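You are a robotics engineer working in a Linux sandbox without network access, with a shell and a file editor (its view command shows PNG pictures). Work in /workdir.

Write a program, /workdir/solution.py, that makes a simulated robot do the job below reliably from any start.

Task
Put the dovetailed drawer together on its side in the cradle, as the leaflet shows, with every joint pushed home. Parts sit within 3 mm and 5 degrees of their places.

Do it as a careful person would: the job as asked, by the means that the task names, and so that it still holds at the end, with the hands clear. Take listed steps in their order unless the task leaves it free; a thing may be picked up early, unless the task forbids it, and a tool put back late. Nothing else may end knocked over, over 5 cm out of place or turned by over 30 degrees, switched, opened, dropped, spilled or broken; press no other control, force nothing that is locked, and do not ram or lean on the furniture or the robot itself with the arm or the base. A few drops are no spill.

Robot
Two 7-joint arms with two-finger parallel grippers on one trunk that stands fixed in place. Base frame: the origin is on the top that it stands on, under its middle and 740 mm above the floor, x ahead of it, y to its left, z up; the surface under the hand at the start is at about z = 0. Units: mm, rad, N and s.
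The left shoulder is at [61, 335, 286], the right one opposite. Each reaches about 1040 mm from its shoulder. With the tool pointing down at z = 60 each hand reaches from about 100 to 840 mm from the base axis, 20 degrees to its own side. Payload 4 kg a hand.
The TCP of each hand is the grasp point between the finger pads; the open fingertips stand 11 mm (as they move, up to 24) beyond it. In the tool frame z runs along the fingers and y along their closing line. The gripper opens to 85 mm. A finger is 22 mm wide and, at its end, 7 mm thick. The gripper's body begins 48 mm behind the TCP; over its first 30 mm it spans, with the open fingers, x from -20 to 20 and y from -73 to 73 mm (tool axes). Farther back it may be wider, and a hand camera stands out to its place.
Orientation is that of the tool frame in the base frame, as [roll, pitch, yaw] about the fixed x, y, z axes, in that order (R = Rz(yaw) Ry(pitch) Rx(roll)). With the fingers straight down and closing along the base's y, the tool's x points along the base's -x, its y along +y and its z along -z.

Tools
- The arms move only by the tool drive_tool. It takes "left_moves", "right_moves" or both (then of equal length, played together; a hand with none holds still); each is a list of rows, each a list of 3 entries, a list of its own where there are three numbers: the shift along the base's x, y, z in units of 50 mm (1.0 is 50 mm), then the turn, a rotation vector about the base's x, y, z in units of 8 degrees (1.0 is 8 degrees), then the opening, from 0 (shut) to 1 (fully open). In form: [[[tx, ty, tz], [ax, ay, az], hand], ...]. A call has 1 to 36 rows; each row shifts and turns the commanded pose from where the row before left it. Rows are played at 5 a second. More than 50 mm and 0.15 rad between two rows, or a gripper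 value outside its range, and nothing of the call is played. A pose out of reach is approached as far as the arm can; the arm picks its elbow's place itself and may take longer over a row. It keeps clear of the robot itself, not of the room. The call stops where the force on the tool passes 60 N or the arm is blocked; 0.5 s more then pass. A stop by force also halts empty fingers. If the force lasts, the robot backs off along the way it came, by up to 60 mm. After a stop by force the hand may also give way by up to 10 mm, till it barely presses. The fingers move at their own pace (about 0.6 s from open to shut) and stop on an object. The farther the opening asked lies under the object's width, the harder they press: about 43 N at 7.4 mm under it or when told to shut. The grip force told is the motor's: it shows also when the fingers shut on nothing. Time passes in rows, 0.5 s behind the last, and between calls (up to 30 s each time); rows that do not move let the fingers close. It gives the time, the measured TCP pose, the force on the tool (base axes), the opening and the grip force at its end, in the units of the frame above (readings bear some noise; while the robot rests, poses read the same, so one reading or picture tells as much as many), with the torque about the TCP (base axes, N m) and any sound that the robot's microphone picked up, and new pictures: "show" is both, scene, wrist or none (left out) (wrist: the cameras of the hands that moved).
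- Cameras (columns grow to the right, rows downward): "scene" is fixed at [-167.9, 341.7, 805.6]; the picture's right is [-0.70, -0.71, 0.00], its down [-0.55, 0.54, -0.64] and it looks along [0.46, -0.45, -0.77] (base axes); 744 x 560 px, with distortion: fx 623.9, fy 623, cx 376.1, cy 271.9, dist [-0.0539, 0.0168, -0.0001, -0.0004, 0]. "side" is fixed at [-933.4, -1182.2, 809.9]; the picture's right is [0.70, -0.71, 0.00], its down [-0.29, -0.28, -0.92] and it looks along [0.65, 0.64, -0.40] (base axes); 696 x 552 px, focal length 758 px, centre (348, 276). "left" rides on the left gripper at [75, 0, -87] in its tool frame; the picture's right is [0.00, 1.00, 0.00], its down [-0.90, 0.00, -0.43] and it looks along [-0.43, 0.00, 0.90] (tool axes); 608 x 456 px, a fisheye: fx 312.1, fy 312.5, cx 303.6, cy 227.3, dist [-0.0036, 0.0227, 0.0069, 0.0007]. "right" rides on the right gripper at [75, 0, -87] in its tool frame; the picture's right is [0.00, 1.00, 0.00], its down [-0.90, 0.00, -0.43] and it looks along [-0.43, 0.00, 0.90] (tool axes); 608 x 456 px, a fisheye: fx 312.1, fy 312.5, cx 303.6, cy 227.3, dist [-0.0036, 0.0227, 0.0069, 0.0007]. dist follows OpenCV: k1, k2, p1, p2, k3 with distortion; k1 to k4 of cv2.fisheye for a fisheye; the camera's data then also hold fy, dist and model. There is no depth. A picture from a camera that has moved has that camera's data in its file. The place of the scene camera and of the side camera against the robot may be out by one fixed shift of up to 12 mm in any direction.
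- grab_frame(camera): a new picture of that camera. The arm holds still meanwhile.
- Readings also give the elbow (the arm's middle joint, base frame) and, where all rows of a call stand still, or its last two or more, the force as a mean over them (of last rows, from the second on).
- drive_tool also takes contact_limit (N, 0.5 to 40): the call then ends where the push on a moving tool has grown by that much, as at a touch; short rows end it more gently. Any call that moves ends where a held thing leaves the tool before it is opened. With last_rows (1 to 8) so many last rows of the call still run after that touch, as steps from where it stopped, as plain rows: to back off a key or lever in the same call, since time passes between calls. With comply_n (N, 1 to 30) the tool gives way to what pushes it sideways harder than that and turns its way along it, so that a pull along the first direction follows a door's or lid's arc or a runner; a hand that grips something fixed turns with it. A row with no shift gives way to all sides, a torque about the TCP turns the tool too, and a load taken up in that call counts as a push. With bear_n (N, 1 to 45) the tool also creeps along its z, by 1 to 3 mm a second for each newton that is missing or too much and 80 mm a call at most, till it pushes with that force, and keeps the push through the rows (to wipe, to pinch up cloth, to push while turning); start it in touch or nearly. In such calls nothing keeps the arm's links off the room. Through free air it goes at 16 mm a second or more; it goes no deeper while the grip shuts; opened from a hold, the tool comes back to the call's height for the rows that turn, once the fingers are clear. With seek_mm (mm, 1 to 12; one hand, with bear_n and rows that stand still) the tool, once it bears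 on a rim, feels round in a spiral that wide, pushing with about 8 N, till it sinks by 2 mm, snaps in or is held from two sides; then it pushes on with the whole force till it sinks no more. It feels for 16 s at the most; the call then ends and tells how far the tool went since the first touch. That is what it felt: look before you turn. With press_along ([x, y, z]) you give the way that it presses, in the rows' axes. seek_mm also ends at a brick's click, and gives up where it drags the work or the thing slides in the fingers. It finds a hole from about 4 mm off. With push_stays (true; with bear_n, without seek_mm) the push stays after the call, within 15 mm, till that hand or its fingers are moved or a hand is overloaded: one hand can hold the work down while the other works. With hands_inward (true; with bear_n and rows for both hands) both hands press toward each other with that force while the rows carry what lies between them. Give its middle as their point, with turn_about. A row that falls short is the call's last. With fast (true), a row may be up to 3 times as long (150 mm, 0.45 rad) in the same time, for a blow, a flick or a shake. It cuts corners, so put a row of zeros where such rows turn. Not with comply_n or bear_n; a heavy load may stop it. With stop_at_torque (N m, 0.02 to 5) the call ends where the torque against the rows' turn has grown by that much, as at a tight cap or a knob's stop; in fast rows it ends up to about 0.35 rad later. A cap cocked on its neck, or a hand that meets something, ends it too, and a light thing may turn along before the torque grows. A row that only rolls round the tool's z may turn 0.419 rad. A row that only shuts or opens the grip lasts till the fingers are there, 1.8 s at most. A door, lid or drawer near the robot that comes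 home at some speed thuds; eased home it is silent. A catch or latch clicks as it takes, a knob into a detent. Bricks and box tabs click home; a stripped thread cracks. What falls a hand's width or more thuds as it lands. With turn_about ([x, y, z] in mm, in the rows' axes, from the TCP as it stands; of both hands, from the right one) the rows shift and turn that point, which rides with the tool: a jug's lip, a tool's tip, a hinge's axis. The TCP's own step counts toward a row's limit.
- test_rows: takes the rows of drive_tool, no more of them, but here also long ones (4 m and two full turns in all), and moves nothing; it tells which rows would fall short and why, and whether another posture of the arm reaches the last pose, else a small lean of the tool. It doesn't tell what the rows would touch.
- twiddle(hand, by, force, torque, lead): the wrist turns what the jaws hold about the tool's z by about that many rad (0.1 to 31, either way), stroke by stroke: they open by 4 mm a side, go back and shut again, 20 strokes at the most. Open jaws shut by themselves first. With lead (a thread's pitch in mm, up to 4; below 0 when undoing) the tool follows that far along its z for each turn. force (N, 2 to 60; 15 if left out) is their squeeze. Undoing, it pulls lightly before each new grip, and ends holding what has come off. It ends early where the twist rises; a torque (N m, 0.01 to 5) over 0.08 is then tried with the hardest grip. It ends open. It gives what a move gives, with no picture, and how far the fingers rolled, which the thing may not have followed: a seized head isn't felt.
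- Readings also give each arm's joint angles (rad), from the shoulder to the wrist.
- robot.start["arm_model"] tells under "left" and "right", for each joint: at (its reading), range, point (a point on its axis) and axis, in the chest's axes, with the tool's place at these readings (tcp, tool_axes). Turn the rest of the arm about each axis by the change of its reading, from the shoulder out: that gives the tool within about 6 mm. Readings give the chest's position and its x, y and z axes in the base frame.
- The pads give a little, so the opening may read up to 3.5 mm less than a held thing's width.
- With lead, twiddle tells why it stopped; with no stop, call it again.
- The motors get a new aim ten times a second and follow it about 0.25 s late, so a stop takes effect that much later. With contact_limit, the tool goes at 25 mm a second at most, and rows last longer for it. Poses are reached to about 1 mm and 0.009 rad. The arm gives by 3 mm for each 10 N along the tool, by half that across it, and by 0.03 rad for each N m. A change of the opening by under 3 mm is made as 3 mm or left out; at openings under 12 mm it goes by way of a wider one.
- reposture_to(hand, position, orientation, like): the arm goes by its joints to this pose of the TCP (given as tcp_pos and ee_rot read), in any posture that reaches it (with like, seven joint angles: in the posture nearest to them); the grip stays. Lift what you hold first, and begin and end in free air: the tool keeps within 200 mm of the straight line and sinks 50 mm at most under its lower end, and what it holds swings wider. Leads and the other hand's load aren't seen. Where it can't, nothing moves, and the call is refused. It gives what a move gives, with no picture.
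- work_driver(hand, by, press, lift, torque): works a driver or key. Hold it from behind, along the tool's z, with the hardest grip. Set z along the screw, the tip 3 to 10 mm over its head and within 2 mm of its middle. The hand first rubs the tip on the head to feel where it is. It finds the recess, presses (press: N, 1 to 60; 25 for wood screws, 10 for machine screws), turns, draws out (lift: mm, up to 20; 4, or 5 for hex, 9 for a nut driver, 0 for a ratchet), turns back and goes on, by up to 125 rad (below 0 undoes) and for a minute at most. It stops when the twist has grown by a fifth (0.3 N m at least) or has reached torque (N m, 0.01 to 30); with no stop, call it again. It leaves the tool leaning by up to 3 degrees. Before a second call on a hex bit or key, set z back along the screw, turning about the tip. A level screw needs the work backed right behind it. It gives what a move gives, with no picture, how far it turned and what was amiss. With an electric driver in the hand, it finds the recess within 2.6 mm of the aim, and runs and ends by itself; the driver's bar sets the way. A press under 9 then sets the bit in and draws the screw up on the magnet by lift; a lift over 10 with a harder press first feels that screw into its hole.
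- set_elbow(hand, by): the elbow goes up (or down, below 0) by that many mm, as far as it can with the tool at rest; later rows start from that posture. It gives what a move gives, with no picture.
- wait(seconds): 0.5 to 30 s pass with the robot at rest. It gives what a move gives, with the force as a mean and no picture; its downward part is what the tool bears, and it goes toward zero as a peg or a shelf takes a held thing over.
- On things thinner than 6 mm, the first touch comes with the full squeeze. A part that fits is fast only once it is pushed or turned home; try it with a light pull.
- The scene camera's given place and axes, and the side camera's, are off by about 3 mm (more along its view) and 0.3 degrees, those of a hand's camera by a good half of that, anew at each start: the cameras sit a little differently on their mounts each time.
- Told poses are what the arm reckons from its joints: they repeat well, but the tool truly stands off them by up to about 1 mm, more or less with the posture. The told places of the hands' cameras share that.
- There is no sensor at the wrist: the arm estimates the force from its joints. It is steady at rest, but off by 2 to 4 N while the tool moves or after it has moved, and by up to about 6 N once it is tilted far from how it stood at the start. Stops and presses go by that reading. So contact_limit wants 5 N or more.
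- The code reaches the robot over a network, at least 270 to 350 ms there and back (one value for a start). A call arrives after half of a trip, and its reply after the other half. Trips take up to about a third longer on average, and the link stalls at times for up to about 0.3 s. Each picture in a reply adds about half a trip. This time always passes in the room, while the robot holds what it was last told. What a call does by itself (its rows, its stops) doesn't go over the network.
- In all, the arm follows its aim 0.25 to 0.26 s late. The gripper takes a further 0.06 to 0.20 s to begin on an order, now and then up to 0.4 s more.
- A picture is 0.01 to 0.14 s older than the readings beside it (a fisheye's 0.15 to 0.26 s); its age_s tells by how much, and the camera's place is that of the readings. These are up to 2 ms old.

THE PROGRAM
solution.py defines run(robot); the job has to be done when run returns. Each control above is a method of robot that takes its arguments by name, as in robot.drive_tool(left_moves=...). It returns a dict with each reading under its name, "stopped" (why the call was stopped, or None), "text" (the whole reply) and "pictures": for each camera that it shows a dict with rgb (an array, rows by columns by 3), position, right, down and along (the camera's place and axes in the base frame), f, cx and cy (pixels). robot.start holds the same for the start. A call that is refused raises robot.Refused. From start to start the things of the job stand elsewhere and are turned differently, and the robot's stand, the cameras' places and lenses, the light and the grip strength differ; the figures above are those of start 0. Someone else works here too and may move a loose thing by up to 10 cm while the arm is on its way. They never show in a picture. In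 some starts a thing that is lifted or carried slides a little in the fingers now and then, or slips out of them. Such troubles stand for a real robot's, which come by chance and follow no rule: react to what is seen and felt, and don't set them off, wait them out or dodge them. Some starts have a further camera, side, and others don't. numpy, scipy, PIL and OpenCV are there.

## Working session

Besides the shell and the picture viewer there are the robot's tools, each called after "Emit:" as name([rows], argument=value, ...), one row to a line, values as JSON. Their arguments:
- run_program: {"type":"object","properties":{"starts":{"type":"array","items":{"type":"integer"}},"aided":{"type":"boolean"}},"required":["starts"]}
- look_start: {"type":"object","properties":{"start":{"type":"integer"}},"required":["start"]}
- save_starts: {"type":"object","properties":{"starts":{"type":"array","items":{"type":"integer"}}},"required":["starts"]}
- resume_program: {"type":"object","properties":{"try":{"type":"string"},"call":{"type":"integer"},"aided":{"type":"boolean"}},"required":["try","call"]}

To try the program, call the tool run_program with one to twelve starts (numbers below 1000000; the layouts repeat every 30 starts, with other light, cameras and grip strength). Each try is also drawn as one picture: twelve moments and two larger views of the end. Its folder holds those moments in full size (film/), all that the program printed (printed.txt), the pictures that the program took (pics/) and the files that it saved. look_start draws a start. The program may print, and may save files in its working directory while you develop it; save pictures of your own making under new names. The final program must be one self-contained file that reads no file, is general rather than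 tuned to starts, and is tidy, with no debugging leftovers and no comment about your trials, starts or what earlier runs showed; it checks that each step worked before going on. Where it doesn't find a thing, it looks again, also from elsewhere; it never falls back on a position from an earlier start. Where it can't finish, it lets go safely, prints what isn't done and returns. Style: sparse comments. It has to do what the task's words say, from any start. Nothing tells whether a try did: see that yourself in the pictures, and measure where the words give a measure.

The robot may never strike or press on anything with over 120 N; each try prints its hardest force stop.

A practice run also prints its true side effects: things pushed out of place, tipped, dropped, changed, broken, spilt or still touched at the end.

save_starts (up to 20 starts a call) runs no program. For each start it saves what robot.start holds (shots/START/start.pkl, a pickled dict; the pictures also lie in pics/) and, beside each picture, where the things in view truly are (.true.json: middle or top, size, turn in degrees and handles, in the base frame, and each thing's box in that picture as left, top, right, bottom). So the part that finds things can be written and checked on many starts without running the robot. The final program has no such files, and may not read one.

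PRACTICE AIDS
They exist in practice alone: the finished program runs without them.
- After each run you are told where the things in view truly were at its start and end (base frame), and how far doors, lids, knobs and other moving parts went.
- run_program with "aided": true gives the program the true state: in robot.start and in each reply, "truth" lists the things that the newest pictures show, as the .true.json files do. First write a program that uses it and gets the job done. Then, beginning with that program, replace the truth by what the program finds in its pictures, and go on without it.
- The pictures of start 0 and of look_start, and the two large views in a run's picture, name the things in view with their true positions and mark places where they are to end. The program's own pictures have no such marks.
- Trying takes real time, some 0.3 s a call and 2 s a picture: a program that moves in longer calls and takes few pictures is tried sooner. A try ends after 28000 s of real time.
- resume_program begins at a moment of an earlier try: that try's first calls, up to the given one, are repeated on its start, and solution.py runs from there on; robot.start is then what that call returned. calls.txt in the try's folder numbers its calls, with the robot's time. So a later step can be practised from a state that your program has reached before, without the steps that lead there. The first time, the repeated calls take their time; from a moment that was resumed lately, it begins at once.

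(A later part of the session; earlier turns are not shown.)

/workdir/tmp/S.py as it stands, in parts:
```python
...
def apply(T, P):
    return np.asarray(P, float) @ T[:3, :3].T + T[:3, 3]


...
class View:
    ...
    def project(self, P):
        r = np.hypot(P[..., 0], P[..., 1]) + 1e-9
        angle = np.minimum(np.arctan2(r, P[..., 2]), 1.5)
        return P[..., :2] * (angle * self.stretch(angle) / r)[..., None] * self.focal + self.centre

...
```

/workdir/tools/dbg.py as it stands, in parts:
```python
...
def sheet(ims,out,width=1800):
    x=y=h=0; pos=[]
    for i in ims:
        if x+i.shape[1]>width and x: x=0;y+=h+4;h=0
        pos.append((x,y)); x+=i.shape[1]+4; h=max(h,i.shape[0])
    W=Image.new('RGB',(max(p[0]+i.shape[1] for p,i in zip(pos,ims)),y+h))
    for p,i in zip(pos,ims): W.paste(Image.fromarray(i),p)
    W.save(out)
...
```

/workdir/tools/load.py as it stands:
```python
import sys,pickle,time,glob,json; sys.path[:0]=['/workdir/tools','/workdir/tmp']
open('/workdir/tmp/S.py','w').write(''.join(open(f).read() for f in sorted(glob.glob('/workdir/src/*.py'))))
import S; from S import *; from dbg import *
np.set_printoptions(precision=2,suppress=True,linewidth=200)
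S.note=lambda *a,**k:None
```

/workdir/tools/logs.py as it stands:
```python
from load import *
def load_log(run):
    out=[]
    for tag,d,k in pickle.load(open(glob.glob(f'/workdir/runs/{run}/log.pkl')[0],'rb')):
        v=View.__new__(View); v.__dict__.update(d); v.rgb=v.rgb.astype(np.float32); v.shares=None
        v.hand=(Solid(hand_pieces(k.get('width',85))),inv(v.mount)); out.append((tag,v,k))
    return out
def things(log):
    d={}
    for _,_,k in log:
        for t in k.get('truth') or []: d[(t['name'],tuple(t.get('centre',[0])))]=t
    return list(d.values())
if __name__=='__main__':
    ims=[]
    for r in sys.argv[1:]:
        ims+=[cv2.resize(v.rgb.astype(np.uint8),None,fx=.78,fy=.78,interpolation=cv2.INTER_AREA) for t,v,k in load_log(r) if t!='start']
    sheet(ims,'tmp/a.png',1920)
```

Emit:
run_program(starts=[61,66], aided=true)

```text
start 61: the program ran to its end; ended at 418 s after 374 calls; force stops 0; side effects: none; picture: runs/012_start61/film.png
truly, at the start (base frame, mm): drawer front middle [184.0, 120.0, 60.0], turned -105.0 degrees; drawer back middle [458.0, 223.0, 68.0], turned -7.0 degrees; drawer bottom middle [307.0, -101.0, 60.0], turned 15.0 degrees; divider middle [359.0, 234.0, 60.0], turned -7.0 degrees; divider middle [409.0, 228.0, 60.0], turned -7.0 degrees; upper drawer side middle [218.0, -283.0, 15.0], turned -113.0 degrees; drawer leaflet middle [577.0, -86.0, 133.0], turned -89.0 degrees; slim diamond middle [470.0, 425.0, 10.0], turned -83.0 degrees; carton leaflet middle [631.0, 405.0, 133.0], turned 90.0 degrees; slim diamond middle [375.0, 472.0, 10.0], turned -86.0 degrees; slotted block middle [384.0, 231.0, 15.0], turned -7.0 degrees; slim diamond middle [470.0, 520.0, 10.0], turned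 -99.0 degrees; panel block middle [308.0, -103.0, 15.0], turned -75.0 degrees; slim diamond middle [280.0, 425.0, 10.0], turned -96.0 degrees; lower drawer side middle [320.0, 70.0, 15.0], turned -90.0 degrees; slim diamond middle [280.0, 520.0, 10.0], turned -82.0 degrees
truly, at the end (base frame, mm): drawer front middle [319.0, 168.0, 69.0], turned -90.0 degrees; drawer back middle [320.0, -31.0, 69.0], turned -90.0 degrees; drawer bottom middle [338.0, 68.0, 69.0], turned -90.0 degrees; divider middle [359.0, 234.0, 60.0], turned -7.0 degrees; divider middle [409.0, 228.0, 60.0], turned -7.0 degrees; upper drawer side middle [218.0, -283.0, 15.0], turned -113.0 degrees; slim diamond middle [280.0, 425.0, 10.0], turned -96.0 degrees; slim diamond middle [280.0, 520.0, 10.0], turned -82.0 degrees; slim diamond middle [375.0, 472.0, 10.0], turned -86.0 degrees; slim diamond middle [470.0, 425.0, 10.0], turned -83.0 degrees; slim diamond middle [470.0, 520.0, 10.0], turned -99.0 degrees; slotted block middle [384.0, 231.0, 15.0], turned -7.0 degrees; ten-sided frame middle [335.0, 700.0, 12.0], turned -90.0 degrees; carton leaflet middle [631.0, 405.0, 133.0], turned 90.0 degrees
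fitted [0, 0, 0, 0, 0, 0] calls 374 views 70

start 66: the program ran to its end; ended at 177 s after 125 calls; force stops 0; side effects: dovetail front is still touched; picture: runs/012_start66/film.png
truly, at the start (base frame, mm): drawer front middle [432.0, 89.0, 60.0], turned 151.0 degrees; drawer back middle [421.0, 202.0, 68.0], turned -7.0 degrees; drawer bottom middle [382.0, -170.0, 60.0], turned -27.0 degrees; divider middle [322.0, 214.0, 60.0], turned -7.0 degrees; divider middle [371.0, 208.0, 60.0], turned -7.0 degrees; upper drawer side middle [273.0, -389.0, 6.0], turned 136.0 degrees; carton leaflet middle [631.0, 355.0, 133.0], turned 90.0 degrees; drawer leaflet middle [620.0, -118.0, 133.0], turned -98.0 degrees; panel block middle [381.0, -172.0, 15.0], turned -117.0 degrees; slim diamond middle [470.0, 375.0, 10.0], turned -83.0 degrees; slotted block middle [346.0, 211.0, 15.0], turned -7.0 degrees; board rest middle [370.0, -275.0, 7.0], turned -90.0 degrees; slim diamond middle [375.0, 422.0, 10.0], turned -86.0 degrees; slim diamond middle [470.0, 470.0, 10.0], turned -99.0 degrees; slim diamond middle [280.0, 375.0, 10.0], turned -96.0 degrees; lower drawer side middle [320.0, 20.0, 15.0], turned -90.0 degrees
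truly, at the end (base frame, mm): drawer front middle [298.0, 460.0, 312.0], turned -90.0 degrees; drawer back middle [421.0, 202.0, 68.0], turned -7.0 degrees; drawer bottom middle [382.0, -170.0, 60.0], turned -27.0 degrees; divider middle [322.0, 214.0, 60.0], turned -7.0 degrees; divider middle [371.0, 208.0, 60.0], turned -7.0 degrees; upper drawer side middle [273.0, -389.0, 6.0], turned 136.0 degrees; slim diamond middle [280.0, 470.0, 10.0], turned -82.0 degrees; slim diamond middle [280.0, 375.0, 10.0], turned -96.0 degrees; slim diamond middle [375.0, 422.0, 10.0], turned -86.0 degrees; slim diamond middle [470.0, 470.0, 10.0], turned -99.0 degrees; slim diamond middle [470.0, 375.0, 10.0], turned -83.0 degrees; ten-sided frame middle [335.0, 650.0, 12.0], turned -90.0 degrees; slotted block middle [346.0, 211.0, 15.0], turned -7.0 degrees; board rest middle [370.0, -275.0, 7.0], turned -90.0 degrees
the front doesn't go in
fitted [0, 0, 0, 0, 0, 0] calls 125 views 28
```

```bash
cd /workdir; ls runs/012_start61; cut -c1-260 runs/012_start61/notes.txt | head -70; echo; cut -c1-260 runs/012_start66/notes.txt | tail -n +11
```

```text
calls.txt
film
film.png
log.pkl
notes.txt
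pics
printed.txt
solution.py
#48 v9 accept cradle ok=True fit=q0.82 c1.00 m0.82 n7126 pose=[319.35 70.24 14.92 | -1 -0 0]
#48 v9 review front fit=q0.27 c0.21 m0.08 n1657 off=[0.90 -1.38 -2.29 | -13 1 -7] ok=False
#48 v9 review back fit=q0.27 c0.59 m0.21 n1678 off=[-0.39 -1.26 -1.35 | 22 -36 13] ok=False
#48 v9 review bottom fit=q0.33 c0.41 m0.19 n1108 off=[-0.72 1.55 0.45 | 7 -5 -4] ok=False
#48 v9 review first divider fit=q0.37 c0.02 m0.01 n567 off=[1.30 1.06 0.20 | 13 8 12] ok=False
#48 v9 review second divider fit=q0.31 c0.04 m0.02 n632 off=[0.20 1.91 2.65 | 2 5 4] ok=False
#48 v9 review upper side fit=q0.29 c0.53 m0.22 n1806 off=[-1.26 -0.39 0.78 | -26 -19 -15] ok=False
#48 v9 accept slotted block ok=True fit=q0.76 c0.47 m0.71 n2356 pose=[382.89 230.75 12.99 | -1 2 3028]
#48 v9 accept bottom ok=True fit=q0.80 c0.98 m0.80 n1458 pose=[307.23 -101.33 56.87 | -45 42 1837]
#48 v9 accept panel block ok=True fit=q0.85 c0.72 m0.85 n715 pose=[306.98 -103.57 13.99 | -2 -3 -1300]
#48 v9 accept first divider ok=True fit=q0.83 c0.97 m0.83 n653 pose=[358.34 234.45 59.21 | 6 -4 -1673]
#48 v9 accept second divider ok=True fit=q0.84 c0.96 m0.84 n623 pose=[407.70 228.41 59.09 | -1 7 1460]
#48 v9 accept upper side ok=True fit=q0.84 c0.97 m0.84 n2096 pose=[218.38 -284.31 14.12 | 86 111 -391]
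#48 v9 accept back ok=True fit=q0.82 c0.91 m0.82 n1453 pose=[457.24 222.70 66.76 | 6 9 1459]
#48 v9 accept front ok=True fit=q0.83 c0.75 m0.83 n1594 pose=[180.23 111.16 57.91 | -3 4 -267]
#48 v9 accept board rest ok=True fit=q0.78 c0.75 m0.78 n845 pose=[288.47 -230.50 5.88 | 0 -1 2690]
#55 v9 plan front hand=left cost=1.21 span=12.00 start=[180.45 111.30 107.55 | -3 4 -267] end=[319.32 159.89 118.42 | -1 -0 0]
#59 v10 accept front ok=True fit=q0.89 c0.86 m0.89 n295 pose=[181.70 110.91 58.47 | -1 -3 -263]
#59 v10 approach front off=[1.47 0.15 0.56 | 3 -6 4]
#60 v11 accept front ok=True fit=q0.89 c0.84 m0.89 n579 pose=[181.56 110.90 58.72 | -2 -2 -264]
#60 v11 approach front off=[-0.13 -0.04 0.25 | -1 1 -1]
#63 v11 grip front width=11.90 squeeze=37.70 force=[ 0.4 -1.   1.8]
#68 v12 sight front fit=q0.84 n826 q=(0.86 0.85) n=(196 630) dh=[-0.06 -0.05 -0.30 | 1 0 -1] frame=[319.56 69.56 15.03 | 0 0 -1] rest=()
#69 v13 sight front fit=q0.84 n808 q=(0.70 0.90) n=(202 606) dh=[1.59 0.18 -1.58 | -3 16 1] frame=[319.87 69.64 14.68 | 1 2 -1] rest=()
#70 v13 hover front offset=(0 0) error=[-0.87 -0.20 14.89 | 0 4 -3]
#71 v13 down front error=[-0.26 -0.70 13.20 | -2 6 -3] force=[ 0.9 -0.5  2.2] stop=True
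#72 v14 sight front fit=q0.89 n817 q=(0.80 0.93) n=(197 620) dh=[-1.34 -0.16 1.30 | 4 -18 -1] frame=[319.55 70.15 14.92 | 0 3 3] rest=()
#73 v14 hover front offset=(0 0) error=[-0.01 0.85 14.35 | 5 -7 -0]
#74 v14 down front error=[-0.11 1.45 11.35 | 7 -5 -0] force=[-0.1  0.5  1. ] stop=True
#75 v15 sight front fit=q0.82 n807 q=(0.68 0.88) n=(201 606) dh=[1.35 0.09 -1.15 | -5 24 1] frame=[319.72 69.76 15.16 | -1 2 3] rest=()
#76 v15 hover front offset=(0.60 0) error=[0.67 -0.37 13.94 | -3 1 5]
#77 v15 down front error=[0.92 -1.16 12.74 | -5 2 5] force=[ 0.3 -0.8  2.5] stop=True
#78 v16 sight front fit=q0.86 n802 q=(0.67 0.93) n=(192 610) dh=[-0.69 -0.03 -0.04 | -1 33 -0] frame=[319.62 69.84 15.50 | 0 4 2] rest=()
#79 v16 hover front offset=(-0.60 0) error=[-0.80 0.51 14.88 | -2 0 -3]
#80 v16 down front error=[-0.40 0.61 13.08 | -2 0 -3] force=[ 1.1 -0.5  2.7] stop=True
#81 v17 sight front fit=q0.86 n818 q=(0.75 0.91) n=(192 626) dh=[-1.50 -0.12 1.44 | 5 -29 -1] frame=[319.84 69.93 15.26 | 1 5 2] rest=()
#82 v17 hover front offset=(0 0.60) error=[-0.95 0.20 14.51 | 0 -3 -2]
#83 v17 down front error=[-0.45 0.20 10.91 | 0 -1 -2] force=[-0.2 -0.2  1.5] stop=True
#84 v18 sight front fit=q0.87 n804 q=(0.74 0.93) n=(196 608) dh=[0.56 0.06 -0.31 | 0 -12 -1] frame=[319.90 69.63 14.53 | -0 6 2] rest=()
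#85 v18 hover front offset=(0 -0.60) error=[-0.61 0.01 15.24 | 3 2 0]
#86 v18 down front error=[-0.40 0.21 0.24 | 1 10 2] force=[ 0.4 -0.9  1.3] stop=True
#87 v18 press front error=[-0.20 -0.20 0.24 | -1 14 -1] force=[ 0.4 -0.7  3.3]
#89 v19 review front fit=q0.83 c0.91 m0.80 n276 off=[-1.07 -0.32 0.63 | 5 0 -3] ok=True
#97 v19 plan back hand=left cost=1.88 span=12.00 start=[457.70 222.78 116.39 | 6 9 1459] end=[320.62 -19.84 118.19 | -0 6 2]
#103 v20 accept back ok=True fit=q0.88 c0.98 m0.88 n241 pose=[458.59 223.71 66.21 | 3 -3 1454]
#103 v20 approach back off=[1.15 -1.23 -0.53 | -9 -7 -5]
#104 v21 accept back ok=True fit=q0.87 c0.97 m0.87 n479 pose=[458.63 223.53 66.87 | 3 -6 1456]
#104 v21 approach back off=[-0.17 -0.06 0.66 | -1 -2 1]
#107 v21 grip back width=11.90 squeeze=37.60 force=[0.4 0.2 2.1]
#112 v22 sight back fit=q0.84 n1224 q=(0.78 0.89 0.82) n=(180 565 479) dh=[0.05 0.05 -0.60 | 1 2 -5] frame=[319.57 69.59 14.40 | -2 6 4] rest=([-0.04 -0.19 0.52 | 0 -1 -3])
#113 v23 sight back fit=q0.86 n1098 q=(0.88 0.90 0.81) n=(180 559 359) dh=[0.06 0.03 -0.04 | -1 2 -2] frame=[319.49 69.60 15.17 | -2 4 2] rest=([0.22 -0.00 0.04 | 8 -5 -4])
#114 v23 hover back offset=(0 0) error=[1.15 -0.91 14.04 | 2 3 -3]
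#115 v23 down back error=[1.25 -0.71 10.94 | 2 3 -3] force=[ 0.5 -0.5  1.2] stop=True
#116 v24 sight back fit=q0.85 n1104 q=(0.86 0.88 0.80) n=(180 555 369) dh=[0.03 0.02 -0.05 | 0 0 -0] frame=[319.42 69.53 14.92 | -3 5 5] rest=([0.48 0.25 -0.06 | 10 -6 -9])
#117 v24 hover back offset=(0 0) error=[-0.43 -0.63 14.54 | -2 -3 5]
#118 v24 down back error=[0.12 -0.68 -0.36 | -1 -0 3] force=[-0.5  1.5 10. ] stop=False
#119 v24 press back error=[0.22 -0.98 -0.46 | 1 -0 3] force=[-3.3  4.3 26.1]
#121 v25 review front fit=q0.82 c0.77 m0.80 n483 off=[0.69 0.32 -0.79 | 5 -4 -14] ok=True
#121 v25 review back fit=q0.86 c0.99 m0.85 n246 off=[-0.30 -0.60 -1.03 | 2 -7 -4] ok=True
#144 v25 plan bottom hand=left cost=2.27 span=4.00 start=[306.84 -99.12 98.87 | -54 -2 267] end=[338.89 69.88 110.59 | -6 2 -1565]
#148 v26 accept bottom ok=True fit=q0.86 c0.96 m0.86 n176 pose=[306.06 -100.93 60.12 | -16 75 1838]
#148 v26 approach bottom off=[0.52 1.03 3.27 | 38 -2 2]
#149 v27 accept bottom ok=True fit=q0.85 c0.96 m0.85 n431 pose=[306.43 -100.35 62.62 | -17 63 1838]
#149 v27 approach bottom off=[0.33 -0.40 2.54 | -9 -6 0]
#152 v27 grip bottom width=3.80 squeeze=34.10 force=[-0.3  0.   1.5]
#157 v28 sight bottom fit=q0.80 n679 q=(0.56 0.87 0.82 0.84) n=(84 291 165 139) dh=[0.32 0.02 2.30 | -0 -36 0] frame=[318.55 69.55 15.33 | -2 6 2] rest=([0.38 -0.26 -0.70 | 4 -6 -2] [-0.10 -0.88 -1.04 | 1 -2 -4])
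#158 v29 sight bottom fit=q0.81 n626 q=(0.63 0.91 0.76 0.91) n=(87 285 196 58) dh=[0.22 -0.01 0.49 | 0 -11 -0] frame=[318.74 70.24 15.56 | -1 6 1] rest=([0.28 -0.71 -0.58 | 5 -5 10] [-0.26 -1.81 -1.04 | -3 0 -2])
#159 v29 hover bottom offset=(0 0) error=[-1.05 -0.20 114.46 | 0 1 2]
#161 v29 down bottom error=[-0.15 -0.76 -0.14 | -8 1 2] force=[-0.6  0.3  2.2] stop=True
#162 v29 press bottom error=[0.20 -0.66 -0.24 | -8 2 2] force=[-1.2  1.5 16.3]

#42 v9 accept first divider ok=True fit=q0.82 c0.90 m0.82 n619 pose=[321.52 214.13 58.94 | 7 6 1465]
#42 v9 accept second divider ok=True fit=q0.77 c0.93 m0.77 n611 pose=[371.56 208.09 58.91 | 0 -2 -1690]
#42 v9 accept upper side ok=True fit=q0.84 c0.92 m0.84 n1843 pose=[273.03 -388.83 6.83 | 1 -2 -2335]
#42 v9 accept back ok=True fit=q0.76 c0.87 m0.76 n1257 pose=[421.17 201.75 67.24 | -0 4 1454]
#42 v9 accept front ok=True fit=q0.77 c0.76 m0.77 n2120 pose=[425.33 93.66 57.67 | 1 -3 -2084]
#42 v9 accept board rest ok=True fit=q0.83 c0.80 m0.83 n1202 pose=[370.04 -274.94 6.01 | -1 -2 -0]
#50 v9 plan front hand=left cost=2.34 span=12.00 start=[425.24 93.73 107.30 | 1 -3 -2084] end=[320.14 109.56 119.63 | -0 -3 0]
#56 v10 accept front ok=True fit=q0.86 c0.84 m0.86 n296 pose=[422.95 93.12 58.64 | -4 -3 -2082]
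#56 v10 approach front off=[1.64 -1.81 0.97 | -1 -4 2]
#57 v11 accept front ok=True fit=q0.87 c0.85 m0.87 n579 pose=[422.91 93.20 58.86 | -6 -2 -2086]
#57 v11 approach front off=[-0.04 -0.07 0.22 | -2 -1 -3]
#60 v11 grip front width=12.00 squeeze=43.30 force=[-2.  -0.7  0.1]
#65 v12 sight front fit=q0.83 n827 q=(0.85 0.83) n=(190 637) dh=[0.33 -0.05 -0.57 | 0 -5 -1] frame=[319.81 20.12 16.13 | 1 -4 1] rest=()
#66 v13 sight front fit=q0.81 n802 q=(0.72 0.85) n=(181 621) dh=[-1.79 -0.01 0.61 | 1 30 -0] frame=[320.01 20.02 15.77 | 3 -3 -1] rest=()
#67 v13 hover front offset=(0 0) error=[0.49 1.16 14.89 | -5 2 2]
#68 v13 down front error=[0.89 0.76 14.50 | -7 2 2] force=[-1.3  0.6  1.1] stop=True
#69 v14 sight front fit=q0.81 n807 q=(0.70 0.85) n=(183 624) dh=[-0.21 0.02 0.17 | 0 0 -0] frame=[319.98 19.94 15.81 | 0 -0 3] rest=()
#70 v14 hover front offset=(0 0) error=[-0.42 0.70 14.39 | 6 -1 -2]
#71 v14 down front error=[-0.57 0.35 2.38 | 5 2 -1] force=[-2.4 -0.3  0.5] stop=True
#72 v15 sight front fit=q0.79 n793 q=(0.72 0.82) n=(181 612) dh=[0.01 -0.03 0.02 | -1 -2 -1] frame=[320.14 20.38 17.06 | -3 1 2] rest=()
#73 v15 hover front offset=(0.60 0) error=[0.83 -0.45 15.14 | -2 -6 0]
#74 v15 down front error=[0.64 0.54 1.32 | -2 -2 -1] force=[-2.1  0.2  0.6] stop=True
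#75 v15 press front error=[2.09 0.24 0.50 | -2 5 -1] force=[-3.   1.7 15.5]
#77 v16 review front fit=q0.89 c0.89 m0.82 n268 off=[1.45 0.21 -2.41 | 3 -2 -2] ok=False
#84 v16 plan front hand=left cost=1.36 span=12.00 start=[321.41 110.21 118.03 | 1 -1 -0] end=[320.03 110.17 120.44 | -3 1 2]
#88 v17 accept front ok=True fit=q0.89 c0.91 m0.82 n274 pose=[322.00 110.06 67.71 | -1 -12 -0]
#88 v17 approach front off=[0.55 -0.18 -0.68 | -2 -11 -0]
#89 v18 accept front ok=True fit=q0.89 c0.90 m0.82 n538 pose=[322.08 110.07 67.87 | -1 -15 -0]
#89 v18 approach front off=[0.08 0.01 0.15 | 0 -3 0]
#92 v18 grip front width=12.00 squeeze=43.80 force=[-1.   0.6  0.5]
#97 v19 sight front fit=q0.82 n819 q=(0.83 0.83) n=(191 628) dh=[0.16 -0.06 -0.51 | 0 10 -0] frame=[320.26 21.42 17.18 | 2 -1 -0] rest=()
#98 v20 sight front fit=q0.86 n811 q=(0.81 0.88) n=(191 620) dh=[-0.07 0.01 -0.22 | 1 -9 -1] frame=[319.97 20.33 15.77 | 2 1 1] rest=()
#99 v20 hover front offset=(0 0) error=[0.30 -0.55 14.62 | 1 2 -1]
#100 v20 down front error=[0.30 -0.55 10.82 | 1 2 -1] force=[-1.1  0.2  0.1] stop=True
#101 v21 sight front fit=q0.85 n802 q=(0.81 0.87) n=(193 609) dh=[-0.07 0.03 0.12 | -0 -1 -1] frame=[320.51 20.30 15.74 | 1 1 0] rest=()
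#102 v21 hover front offset=(0 0) error=[-0.37 -0.19 14.53 | 1 0 0]
#103 v21 down front error=[0.18 0.41 10.63 | 3 -3 0] force=[-2.1  0.5  0.3] stop=True
#104 v22 sight front fit=q0.84 n806 q=(0.81 0.86) n=(195 611) dh=[0.01 0.02 -0.05 | -0 1 -1] frame=[319.96 21.42 16.20 | 4 2 -0] rest=()
#105 v22 hover front offset=(0.60 0) error=[0.24 0.13 14.21 | 3 -2 2]
#106 v22 down front error=[0.04 0.23 10.31 | 3 -2 2] force=[-1.4  1.3  0.8] stop=True
#107 v23 sight front fit=q0.81 n804 q=(0.82 0.81) n=(195 609) dh=[0.01 0.02 -0.02 | 0 -1 -1] frame=[320.03 20.54 15.56 | 3 2 -0] rest=()
#108 v23 hover front offset=(-0.60 0) error=[-0.03 -0.52 14.17 | -9 3 -4]
#109 v23 down front error=[-0.33 -0.57 10.97 | -10 3 -4] force=[-1.7  2.   0.9] stop=True
#110 v24 sight front fit=q0.83 n807 q=(0.80 0.86) n=(195 612) dh=[0.11 0.03 -0.16 | 1 2 -1] frame=[320.29 20.95 16.57 | 4 2 -1] rest=()
#111 v24 hover front offset=(0 0.60) error=[-0.78 0.61 14.61 | 2 1 6]
#112 v24 down front error=[0.12 0.92 10.21 | 2 1 6] force=[-2.   0.2  1.1] stop=True
#113 v25 sight front fit=q0.83 n803 q=(0.81 0.85) n=(195 608) dh=[-0.13 0.00 0.15 | -1 -3 -0] frame=[319.95 20.97 16.16 | 4 3 0] rest=()
#114 v25 hover front offset=(0 -0.60) error=[0.51 -0.88 14.08 | 3 -2 -3]
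#115 v25 down front error=[-0.39 -1.28 10.28 | 3 -2 -5] force=[-2.1  0.4  0.7] stop=True
#116 v26 sight front fit=q0.82 n816 q=(0.81 0.84) n=(195 621) dh=[0.06 0.02 -0.01 | 1 2 -1] frame=[320.45 20.95 15.98 | 4 4 0] rest=()
#117 v26 hover front offset=(1.20 0) error=[1.07 0.54 14.46 | 2 -0 -2]
#118 v26 down front error=[0.91 0.84 10.56 | 2 -1 -2] force=[-1.8  0.1  0.7] stop=True
#119 v27 sight front fit=q0.84 n804 q=(0.81 0.87) n=(195 609) dh=[0.01 0.00 -0.07 | -0 -0 -0] frame=[320.12 21.05 16.09 | 3 4 -1] rest=()
#120 v27 hover front offset=(-1.20 0) error=[-0.16 -0.34 14.31 | 2 -1 7]
#121 v27 down front error=[-0.46 -0.14 10.31 | 2 -1 7] force=[-1.8  1.  -0.4] stop=True
```

```bash
cd /workdir; cat > tools/ov.py <<'E'
from logs import *
run=sys.argv[1]; log=load_log(run); sc=float(sys.argv[2]); ims=[]
roi=[int(a) for a in sys.argv[3].split(',')] if ',' in sys.argv[3] else None
for a in sys.argv[4:]:
    raw=a.endswith('r'); i=int(a.rstrip('r')); _,v,k=log[i]
    im=cv2.resize((255*(v.rgb/255)**0.75).astype(np.uint8),None,fx=sc,fy=sc,interpolation=cv2.INTER_CUBIC)
    if not raw:
      for n,T,idx,hits in k.get('overlay',[]):
        uv=v.project(apply(T,getattr(S,n).points[idx]))
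        for p,h in zip(uv,hits): cv2.circle(im,tuple(int(round(c*16)) for c in (p+0.5)*sc-0.5),int(16*max(.8,sc/3.5)),(0,160,255) if h>0.5 else (255,0,0),-1,cv2.LINE_AA,4)
    if roi: im=im[int(roi[1]*sc):int(roi[3]*sc),int(roi[0]*sc):int(roi[2]*sc)].copy()
    cv2.putText(im,a,(5,22),0,.8,(255,255,0),2); ims.append(im)
sheet(ims,'tmp/a.png',1900)
E
python tools/ov.py 012_start66 1.5 - 20 23 
```

```text
(no output)
```

View /workdir/tmp/a.png

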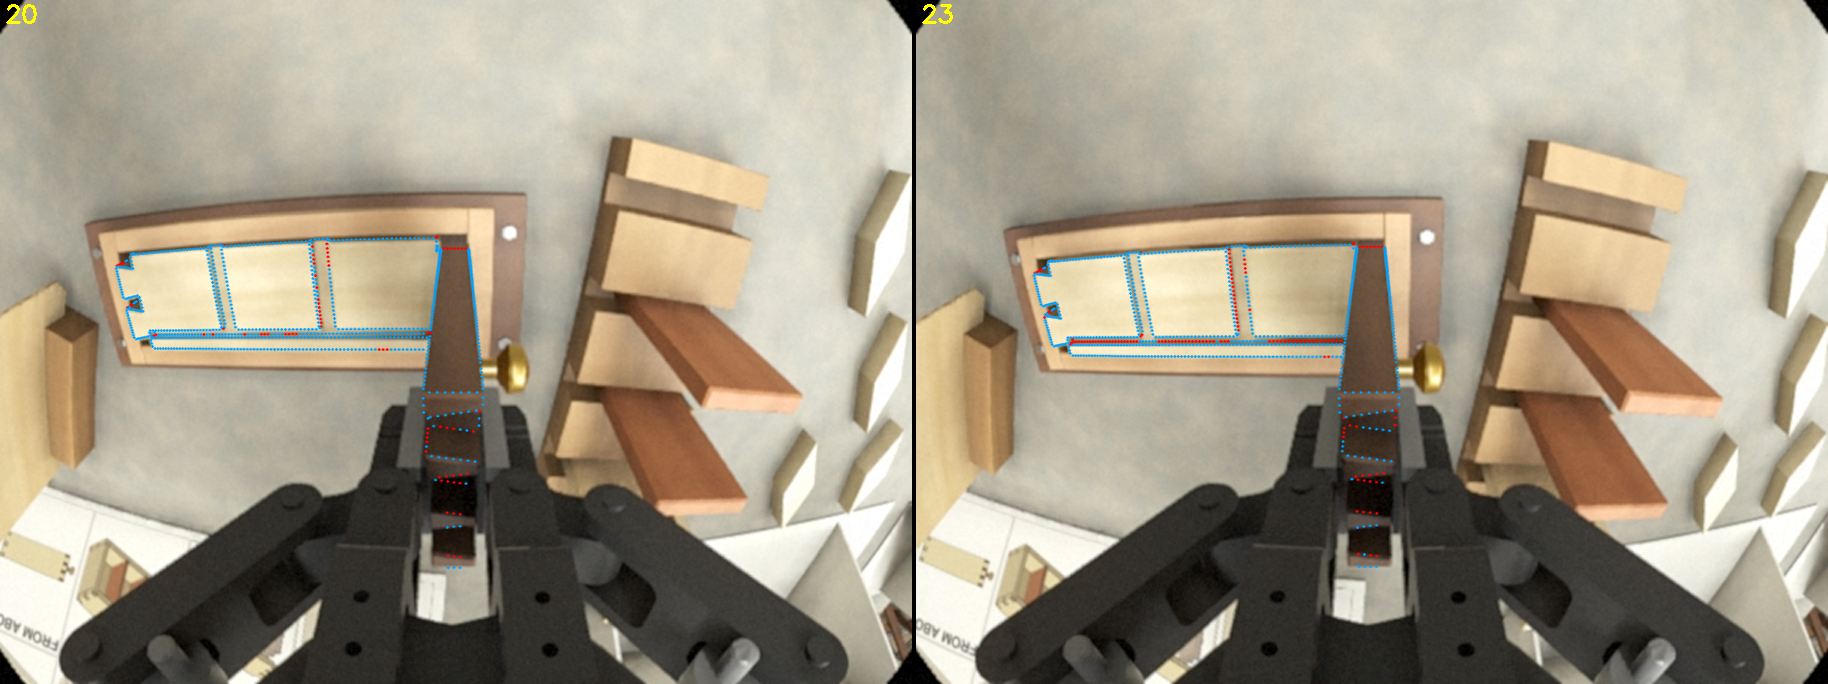

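```bash
cd /workdir; cut -c1-300 runs/012_start61/notes.txt | tail -n +70 | grep -v accept | head -60
```

```text
#162 v29 press bottom error=[0.20 -0.66 -0.24 | -8 2 2] force=[-1.2  1.5 16.3]
#164 v30 review front fit=q0.18 c0.71 m0.17 n218 off=[2.52 -0.31 0.20 | 2 5 26] ok=False
#164 v30 review back fit=q0.72 c0.92 m0.71 n83 off=[-0.59 -0.41 -0.14 | -4 -3 3] ok=True
#164 v30 review bottom fit=q0.86 c0.99 m0.86 n166 off=[-0.22 0.40 -0.33 | -0 -6 0] ok=True
#171 v30 plan front hand=left cost=2.83 span=12.00 start=[319.28 158.90 118.53 | 4 1 11] end=[319.27 159.84 119.11 | -1 6 1]
#227 v42 review front fit=q0.38 c0.60 m0.31 n1339 off=[-0.80 -0.19 1.20 | 34 -12 1] ok=False
#227 v42 review back fit=q0.77 c0.96 m0.76 n1074 off=[-0.94 -0.68 -0.98 | -14 -5 0] ok=True
#227 v42 review bottom fit=q0.87 c0.98 m0.87 n879 off=[-1.77 -0.22 -2.28 | -12 10 -1] ok=False
#227 v42 review first divider fit=q0.37 c0.01 m0.00 n368 off=[1.70 -2.25 -5.19 | 5 -18 -6] ok=False
#227 v42 review second divider fit=q0.43 c0.01 m0.00 n400 off=[-0.09 0.81 -1.94 | -35 1 -13] ok=False
#227 v42 review upper side fit=q0.46 c0.79 m0.46 n1599 off=[-2.18 -1.05 -2.46 | 11 -6 8] ok=False
#234 v42 plan front hand=left cost=2.98 span=12.00 start=[318.42 178.37 116.71 | -192 -0 0] end=[320.09 157.83 120.43 | 4 7 1]
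#238 v43 approach front off=[-0.88 0.34 2.13 | 6 13 -1]
#239 v44 approach front off=[0.71 0.03 -0.73 | 1 -7 -0]
#242 v44 grip front width=11.90 squeeze=37.40 force=[ 0.7 -0.3  3.4]
#247 v45 sight front fit=q0.33 n1215 q=(0.80 0.28 0.21) n=(197 570 448) dh=[-0.38 -0.02 0.31 | 1 -9 -1] frame=[317.14 69.13 16.53 | 5 5 -0] rest=([-1.04 -0.48 -1.00 | -9 -8 2])
#248 v46 sight front fit=q0.53 n1095 q=(0.78 0.54 0.36) n=(197 578 320) dh=[0.40 0.03 -0.35 | -1 9 -1] frame=[316.75 66.19 16.91 | 5 7 -5] rest=([-0.64 -1.12 -0.87 | -4 -10 -6])
#249 v46 hover front offset=(0 0) error=[-0.51 2.23 13.98 | 8 4 4]
#250 v46 down front error=[0.84 2.04 -1.62 | 8 5 3] force=[2.  0.9 0.5] stop=True
#251 v46 press front error=[0.79 1.79 -1.61 | 13 4 2] force=[ 1.3 -0.2  1.8]
#253 v47 review front fit=q0.80 c0.90 m0.75 n272 off=[1.17 2.71 -2.76 | -11 1 -0] ok=False
#253 v47 review back fit=q0.43 c0.97 m0.42 n333 off=[1.32 -2.58 -0.21 | 32 -9 11] ok=False
#260 v47 plan front hand=left cost=2.54 span=12.00 start=[319.07 158.37 118.28 | -5 7 -5] end=[317.87 155.13 121.03 | 5 7 -5]
#264 v48 approach front off=[-2.30 0.77 2.58 | 4 -3123 -26]
#283 v51 plan front hand=left cost=2.55 span=12.00 start=[318.98 158.15 117.65 | -7 -2 -7] end=[317.87 155.13 121.03 | 5 7 -5]
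#287 v52 approach front off=[-2.35 1.18 3.60 | 19 24 6]
#288 v53 approach front off=[3.09 -0.93 -2.86 | 1 3109 -26]
#307 v56 plan front hand=left cost=2.53 span=12.00 start=[318.88 158.20 117.87 | -5 -1 -7] end=[317.87 155.13 121.03 | 5 7 -5]
#311 v57 approach front off=[-3.64 0.99 3.85 | -3118 -4 93]
#330 v60 plan front hand=left cost=2.58 span=12.00 start=[319.21 158.44 117.61 | -6 -2 -7] end=[317.87 155.13 121.03 | 5 7 -5]
#334 v61 approach front off=[-2.96 0.59 3.81 | 13 26 -1]
#335 v62 approach front off=[1.59 -0.36 -1.80 | -5 3128 -10]
#354 v65 plan front hand=left cost=2.53 span=12.00 start=[318.86 157.90 117.75 | -6 -2 -5] end=[317.87 155.13 121.03 | 5 7 -5]
#358 v66 approach front off=[-3.92 1.28 3.76 | -89 32 -3138]
```

```bash
cd /workdir; python tools/ov.py 012_start61 1.5 - 23 28 29 30r
```

```text
(no output)
```

View /workdir/tmp/a.png

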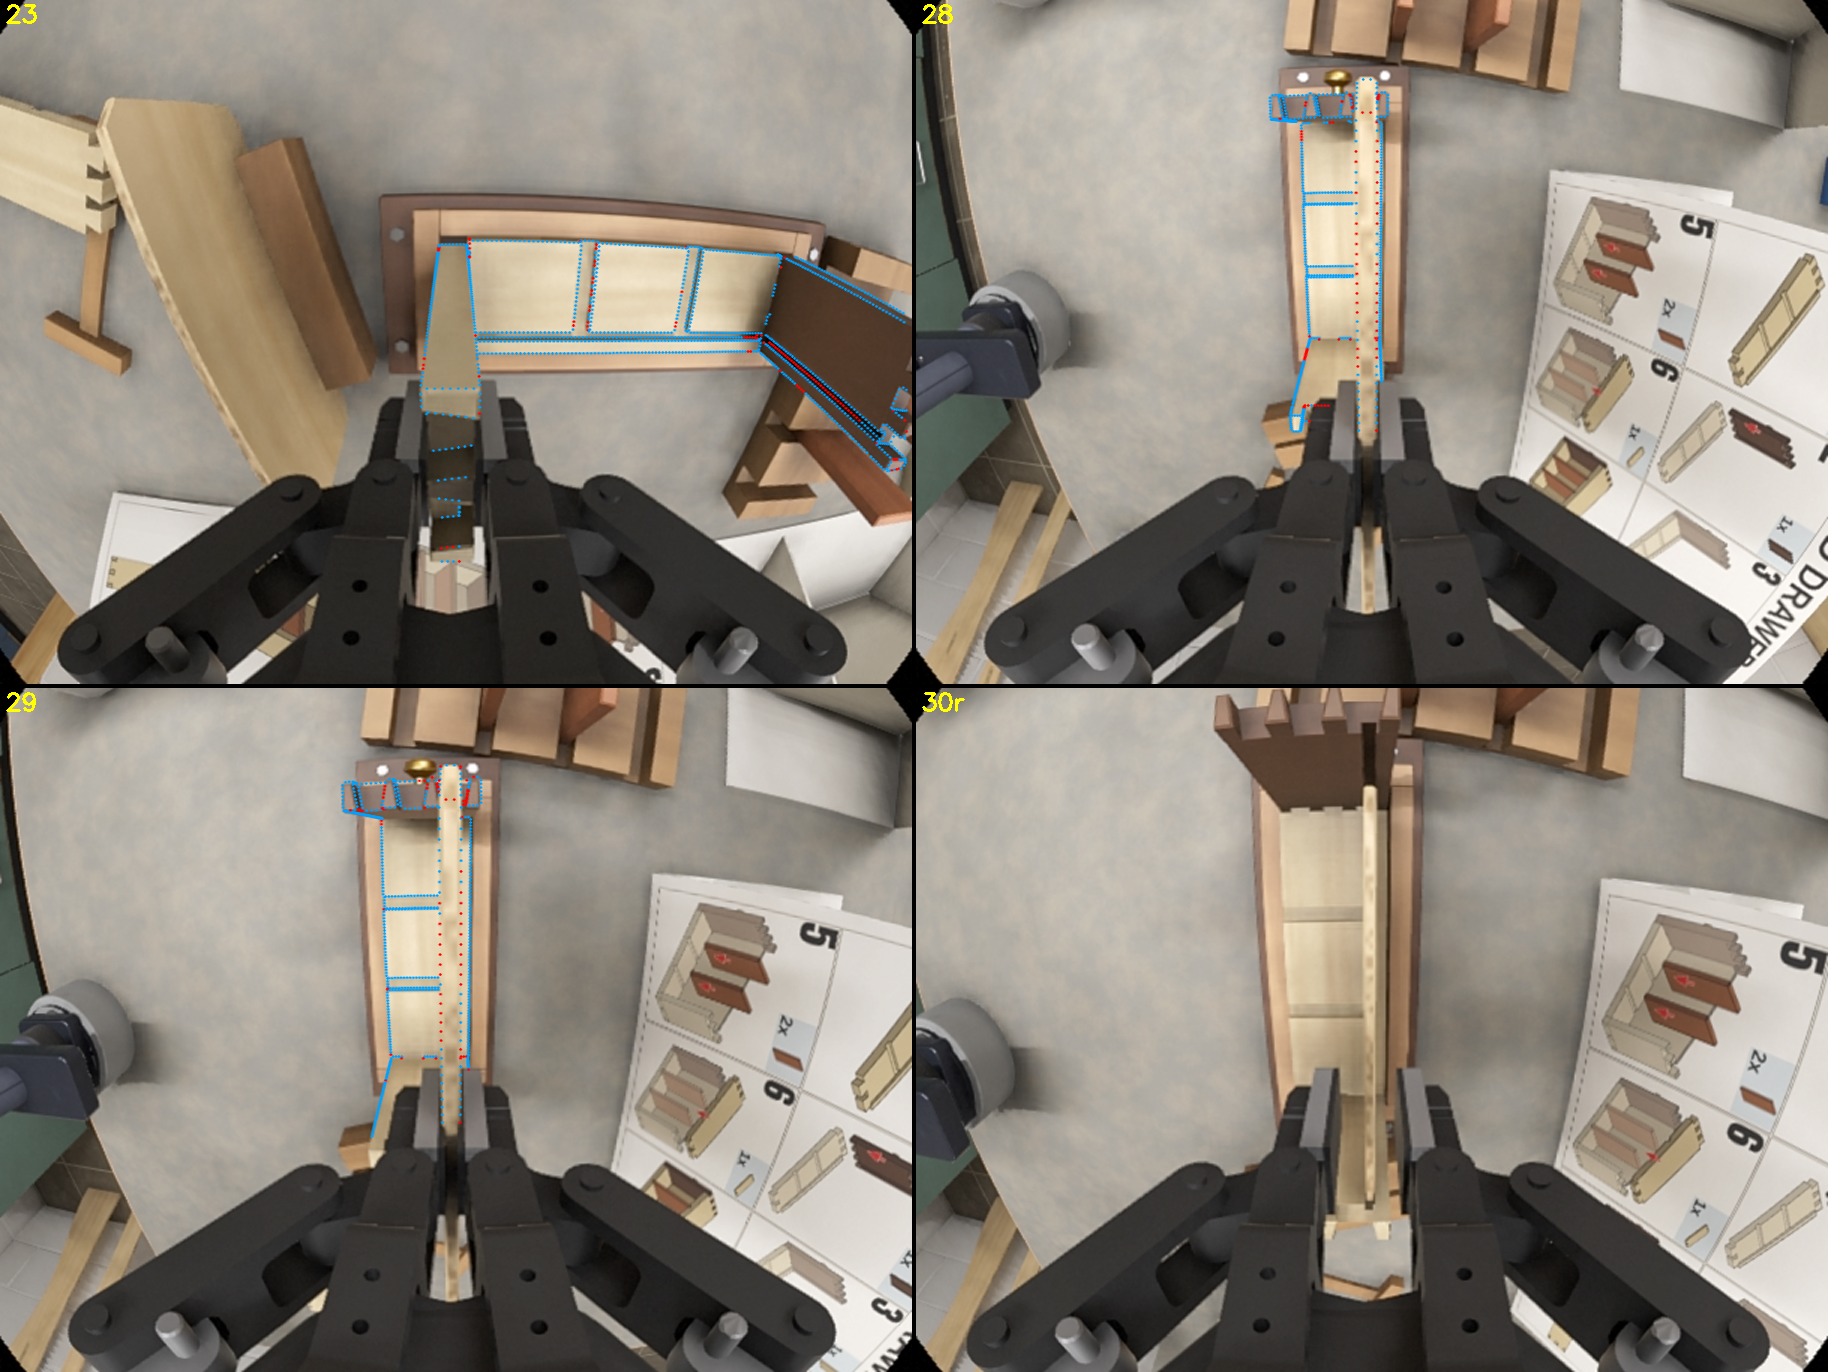

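```bash
cd /workdir; wc runs/00[3-8]*/printed.txt; for r in 006 007 008; do echo == $r; tail -32 runs/${r}_start0/solution.py | grep -A40 "def run" | cut -c1-220; head -c 3500 runs/${r}_start0/printed.txt; done
```

```text
   40   436  3134 runs/003_start0/printed.txt
  103   732  5165 runs/004_start0/printed.txt
   49  1179  6203 runs/005_start0/printed.txt
    0     0     0 runs/006_start0/printed.txt
    0     0     0 runs/007_start0/printed.txt
   30   941  7072 runs/008_start0/printed.txt
  222  3288 21574 total
== 006
def run(robot):
    np.set_printoptions(precision=2,suppress=True,linewidth=200)
    L=Arm(robot,'left',robot.start); R=Arm(robot,'right',robot.start)
    R.go([350,-150,300])
    P,Rg=aim([220,-80,21],150,D(8))
    R.go(P,Rg)
    log=[]; cmd=np.zeros(6)
    def step(dp,dr=(0,0,0),**k):
        cmd[:3]+=dp; cmd[3:]+=dr
        R.drive(R.rows(np.array(dp,float),np.array(dr,float)),**k); p1=R.p.copy()
        r=R.snap(); R.take(robot.wait(seconds=0.5))
        log.append((cmd.copy(),p1,R.p.copy(),R.R.copy(),r['pictures']['right']))
    step([0,0,0])
    for i in range(8): step([0.2,0,0])
    for i in range(5): step([-0.2,0,0])
    for i in range(3): step([0,0.3,0])
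    for i in range(3): step([0,0,1])
    for i in range(2): step([0,0,10])
    for i in range(2): step([0,0,-10])
    for i in range(6): step([0,0,0],[0,0,0.002])
    for i in range(2): step([0,0,5])
    step([0,0,0],[0,0,0.03]); step([0,0,0],[0,0,-0.03])
    for i in range(3): step([0,0,0],[0,0.003,0])
    step([5,5,0]); step([-5,-5,0]); step([5,5,0]); step([-5,-5,0])
    pickle.dump(log,open('log.pkl','wb'))
== 007
def run(robot):
    np.set_printoptions(precision=2,suppress=True,linewidth=200)
    L=Arm(robot,'left',robot.start); R=Arm(robot,'right',robot.start)
    R.go([350,-150,300])
    P,Rg=np.array([220,-80,150.]),rz(D(20))@DOWN
    R.go(P,Rg)
    log=[]; cmd=np.zeros(6)
    def step(dp,dr=(0,0,0),**k):
        cmd[:3]+=dp; cmd[3:]+=dr
        R.drive(R.rows(np.array(dp,float),np.array(dr,float))+R.rows(np.zeros(3),np.zeros(3))*2,**k)
        log.append((cmd.copy(),R.p.copy(),R.R.copy(),R.q.copy(),R.last['right_ee_rot']))
    step([0,0,0])
    for a in np.eye(3):
        for i in range(30): step(0.15*a)
    for i in range(15): step([0,0,-0.15])
    for a in np.eye(3):
        for i in range(20): step([0,0,0],0.0015*a)
    for i in range(10): step([0,0,0],[0,0,-0.0015])
    pickle.dump(log,open('log.pkl','wb'))
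== 008
def run(robot):
    L,R=Hand(robot,'left'),Hand(robot,'right')
    for h in (L,R): h.calibrate(h.view())
    R.move(pose([330,-480,330],DOWN))
    side=pose([220,-80,15]); c=np.array([370,121,60.])+9.5*np.array([np.cos(49*DEG),np.sin(49*DEG),0]); front=pose(c,turn(139*DEG*Z))
    Rg=turn((139-180)*DEG*Z)@DOWN
    print(robot.test_rows(left_moves=L.rows(L.path(L.aim,pose(c+[0,0,100],Rg)))))
    print(robot.test_rows(left_moves=L.rows(L.path(L.aim,pose(c+[0,0,100],turn(-2*Z)@DOWN)))))
    L.move(pose(c+[0,0,110],turn(0*Z)@DOWN),rest=2,show='wrist'); v=L.view()
    front,f=refine(v,FRONT,front,[3,3,1,.003,.003,.05]); print(tw(front),f.quality); keep('front',v)
    G=pose(front[:3,3]+[0,0,42],turn(heading(-front[:3,0])*Z)@DOWN)
    L.move(shifted(G,[0,0,60])); L.move(G,contact_limit=8); L.grip(0); rep(L,'grip')
    hold=inv(L.tool)@front; print('hold',tw(hold))
    hold=pose([hold[0,3],0,hold[2,3]],np.round(hold[:3,:3]))
    L.move(shifted(G,[0,0,130]))
    goal=lambda: side@pose([0,89,54])@inv(hold)
    L.play(L.path(L.aim,shifted(goal(),[0,0,130]),winding=0)); rep(L,'over')
    for h in (60,18,16):
        L.move(shifted(goal(),[0,0,h]),rest=2,show='wrist'); v=L.view(); keep('hover',v,hold=hold,side=side)
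        hold,side,f=both(v,FRONT,hold,side,[2,.3,2,.003,.02,.003]); print(h,'hold',tw(hold),'side',tw(side),f.quality,np.sqrt(np.diag(f.covariance)))
    for dx,dy in [(0,0.5),(0.7,.5),(1.4,.5),(-.7,.5),(-1.4,.5),(0,-1),(0,2)]:
        L.move(shifted(goal(),[dx,dy,14]),rest=2)
        print('--- off',tw(inv(side@pose([0,89,54]))@L.tool@hold))
        L.move(shifted(goal(),[dx,dy,-3]),pace=2,contact_limit=12); rep(L,'down'); print('   now',tw(inv(side@pose([0,89,54]))@L.tool@hold))
        L.play([L.aim]*5,bear_n=20); rep(L,'bear'); print('   now',tw(inv(side@pose([0,89,54]))@L.tool@hold))
        L.move(shifted(L.aim,[0,0,20]),pace=4,show='wrist',rest=2); rep(L,'up')
        v=L.view(); keep('hover',v,hold=hold,side=side)
        hold,side,f=both(v,FRONT,hold,side,[2,.3,2,.003,.02,.003]); print('hold',tw(hold),'side',tw(side),f.quality)
{'stopped': None, 'text': 'every row is in reach', 'every row is in reach': '', 'truth': [{'name': 'drawer front', 'centre': [370.0, 121.0, 60.0], 'size': [31.0, 56.0, 119.0], 'yaw': 49.0, 'tilt': 0, 'foot_top_z': [0.0, 119.0]}, {'name': 'drawer back', 'centre': [241.0, 146.0, 68.0], 'size': [12.0, 56.0, 119.0], 'yaw': 3.0, 'tilt': 0, 'foot_top_z': [8.0, 127.0]}, {'name': 'drawer bottom', 'centre': [256.0, -271.0, 60.0], 'size': [173.0, 4.0, 104.0], 'yaw': 20.0, 'tilt': 3, 'foot_top_z': [8.0, 112.0]}, {'name': 'divider', 'centre': [141.0, 141.0, 60.0], 'size': [8.0, 44.0, 104.0], 'yaw': 3.0, 'tilt': 0, 'foot_top_z': [8.0, 112.0]}, {'name': 'divider', 'centre': [191.0, 143.0, 60.0], 'size': [8.0, 44.0, 104.0], 'yaw': 3.0, 'tilt': 0, 'foot_top_z': [8.0, 112.0]}, {'name': 'upper drawer side', 'centre': [172.0, -435.0, 6.0], 'size': [190.0, 56.0, 12.0], 'yaw': 102.0, 'tilt': 0, 'foot_top_z': [0.0, 12.0]}, {'name': 'carton leaflet', 'centre':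 [531.0, 255.0, 133.0], 'size': [420.0, 193.0, 265.0], 'yaw': 90.0, 'tilt': 0, 'foot_top_z': [0.0, 265.0]}, {'name': 'board rest', 'centre': [270.0, -375.0, 7.0], 'size': [68.0, 144.0, 14.0], 'yaw': -90.0, 'tilt': 0, 'foot_top_z': [0.0, 14.0]}, {'name': 'slim diamond', 'centre': [370.0, 275.0, 10.0], 'size': [30.0, 93.0, 20.0], 'yaw': -83.0, 'tilt': 0, 'foot_top_z': [0.0, 20.0]}, {'name': 'panel block', 'centre': [256.0, -273.0, 15.0], 'size': [55.0, 120.0, 30.0], 'yaw': -70.0, 'tilt': 0, 'foot_top_z': [0.0, 30.0]}, {'name': 'drawer leaflet', 'centre': [533.0, -220.0, 133.0], 'size': [420.0, 193.0, 265.0], 'yaw': -97.0, 'tilt': 0, 'foot_top_z': [0.0, 265.0]}, {'name': 'slim diamond', 'centre': [370.0, 370.0, 10.0], 'size': [30.0, 93.0, 20.0], 'yaw': -99.0, 'tilt': 0, 'foot_top_z': [0.0, 20.0]}, {'name': 'slim diamond', 'centre': [275.0, 322.0, 10.0], 'size': [30.0, 93.0, 20.0], 'yaw': -86.0, 'tilt': 0, 'foot_top_z': [0.0, 20.0]}, {'name': 'slotted block', 'centre': [166.0, 142.0, 15.0], 'size': [200.0, 75.0, 30.0], 'yaw': 3.0, 'tilt': 0, 'foot_top_z': [0.0, 30.0]}, {'name': 'slim diamond', 'centre': [180.0, 275.0, 10.0], 'size': [30.0, 93.0, 20.0], 'yaw': -96.0, 'tilt': 0, 'foot_top_z': [0.0, 20.0]}], 'pictures': {}}
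{'stopped': None, 'text': 'left hand would fall short: row 15 (row 15: joint 6, 7 at its end (1 is at the shoulder); short by 12.0 mm and 0.122 rad; another posture of the arm reaches the last pose)', 'left hand would fall short': 'row 15 (row 15: joint 6, 7 at its end (1 is at the shoulder); short by 12.0 mm and 0.122 rad; another posture of the arm reaches the last pose)', 'truth': [{'name': 'drawer front', 'centre': [370.0, 121.0, 60.0], 'size': [31.0, 56.0, 119.0], 'yaw': 49.0, 'tilt': 0, 'foot_top_z': [0.0, 119.0]}, {'name': 'drawer back', 'centre': [241.0, 146.0, 68.0], 'size': [12.0, 56.0, 119.0], 'yaw': 3.0, 'tilt': 0, 'foot_top_z': [8.0, 127.0]}, {'name': 'drawer bottom', 'centre': [256.0, -271.0, 60.0], 'size': [173.0, 4.0, 104.0], 'yaw': 20.0, 'tilt': 3, 'foot_top_z': [8.0, 112.0]}, {'name': 'divider', 'centre': [141.0, 141.0, 60.0], 'size': [8.0, 44.0, 104.0], 'yaw': 3.0, 'tilt': 0, 'foot_top_z': [8.0, 112.0]}, {'name': 'divider', 'centre': [191.0, 143.0, 60.0], 'size': [8.0, 44.0, 104.0], 'yaw': 3.0, 'tilt': 0, 'foot_top_z': [8.0, 112.0]}, {'name': 'upper drawer side', 'centre': [172.0, -435.0, 6.0], 'size': [190.0, 56.0, 12.0], 'yaw': 102.0, 'tilt': 0, 'foot_top_z': [0.0, 12.0]}, {'name': 'carton leaflet', 'centre': [531.0, 255.0, 133.0], 'size': [420.0, 193.0, 265.0], 'yaw': 9
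```

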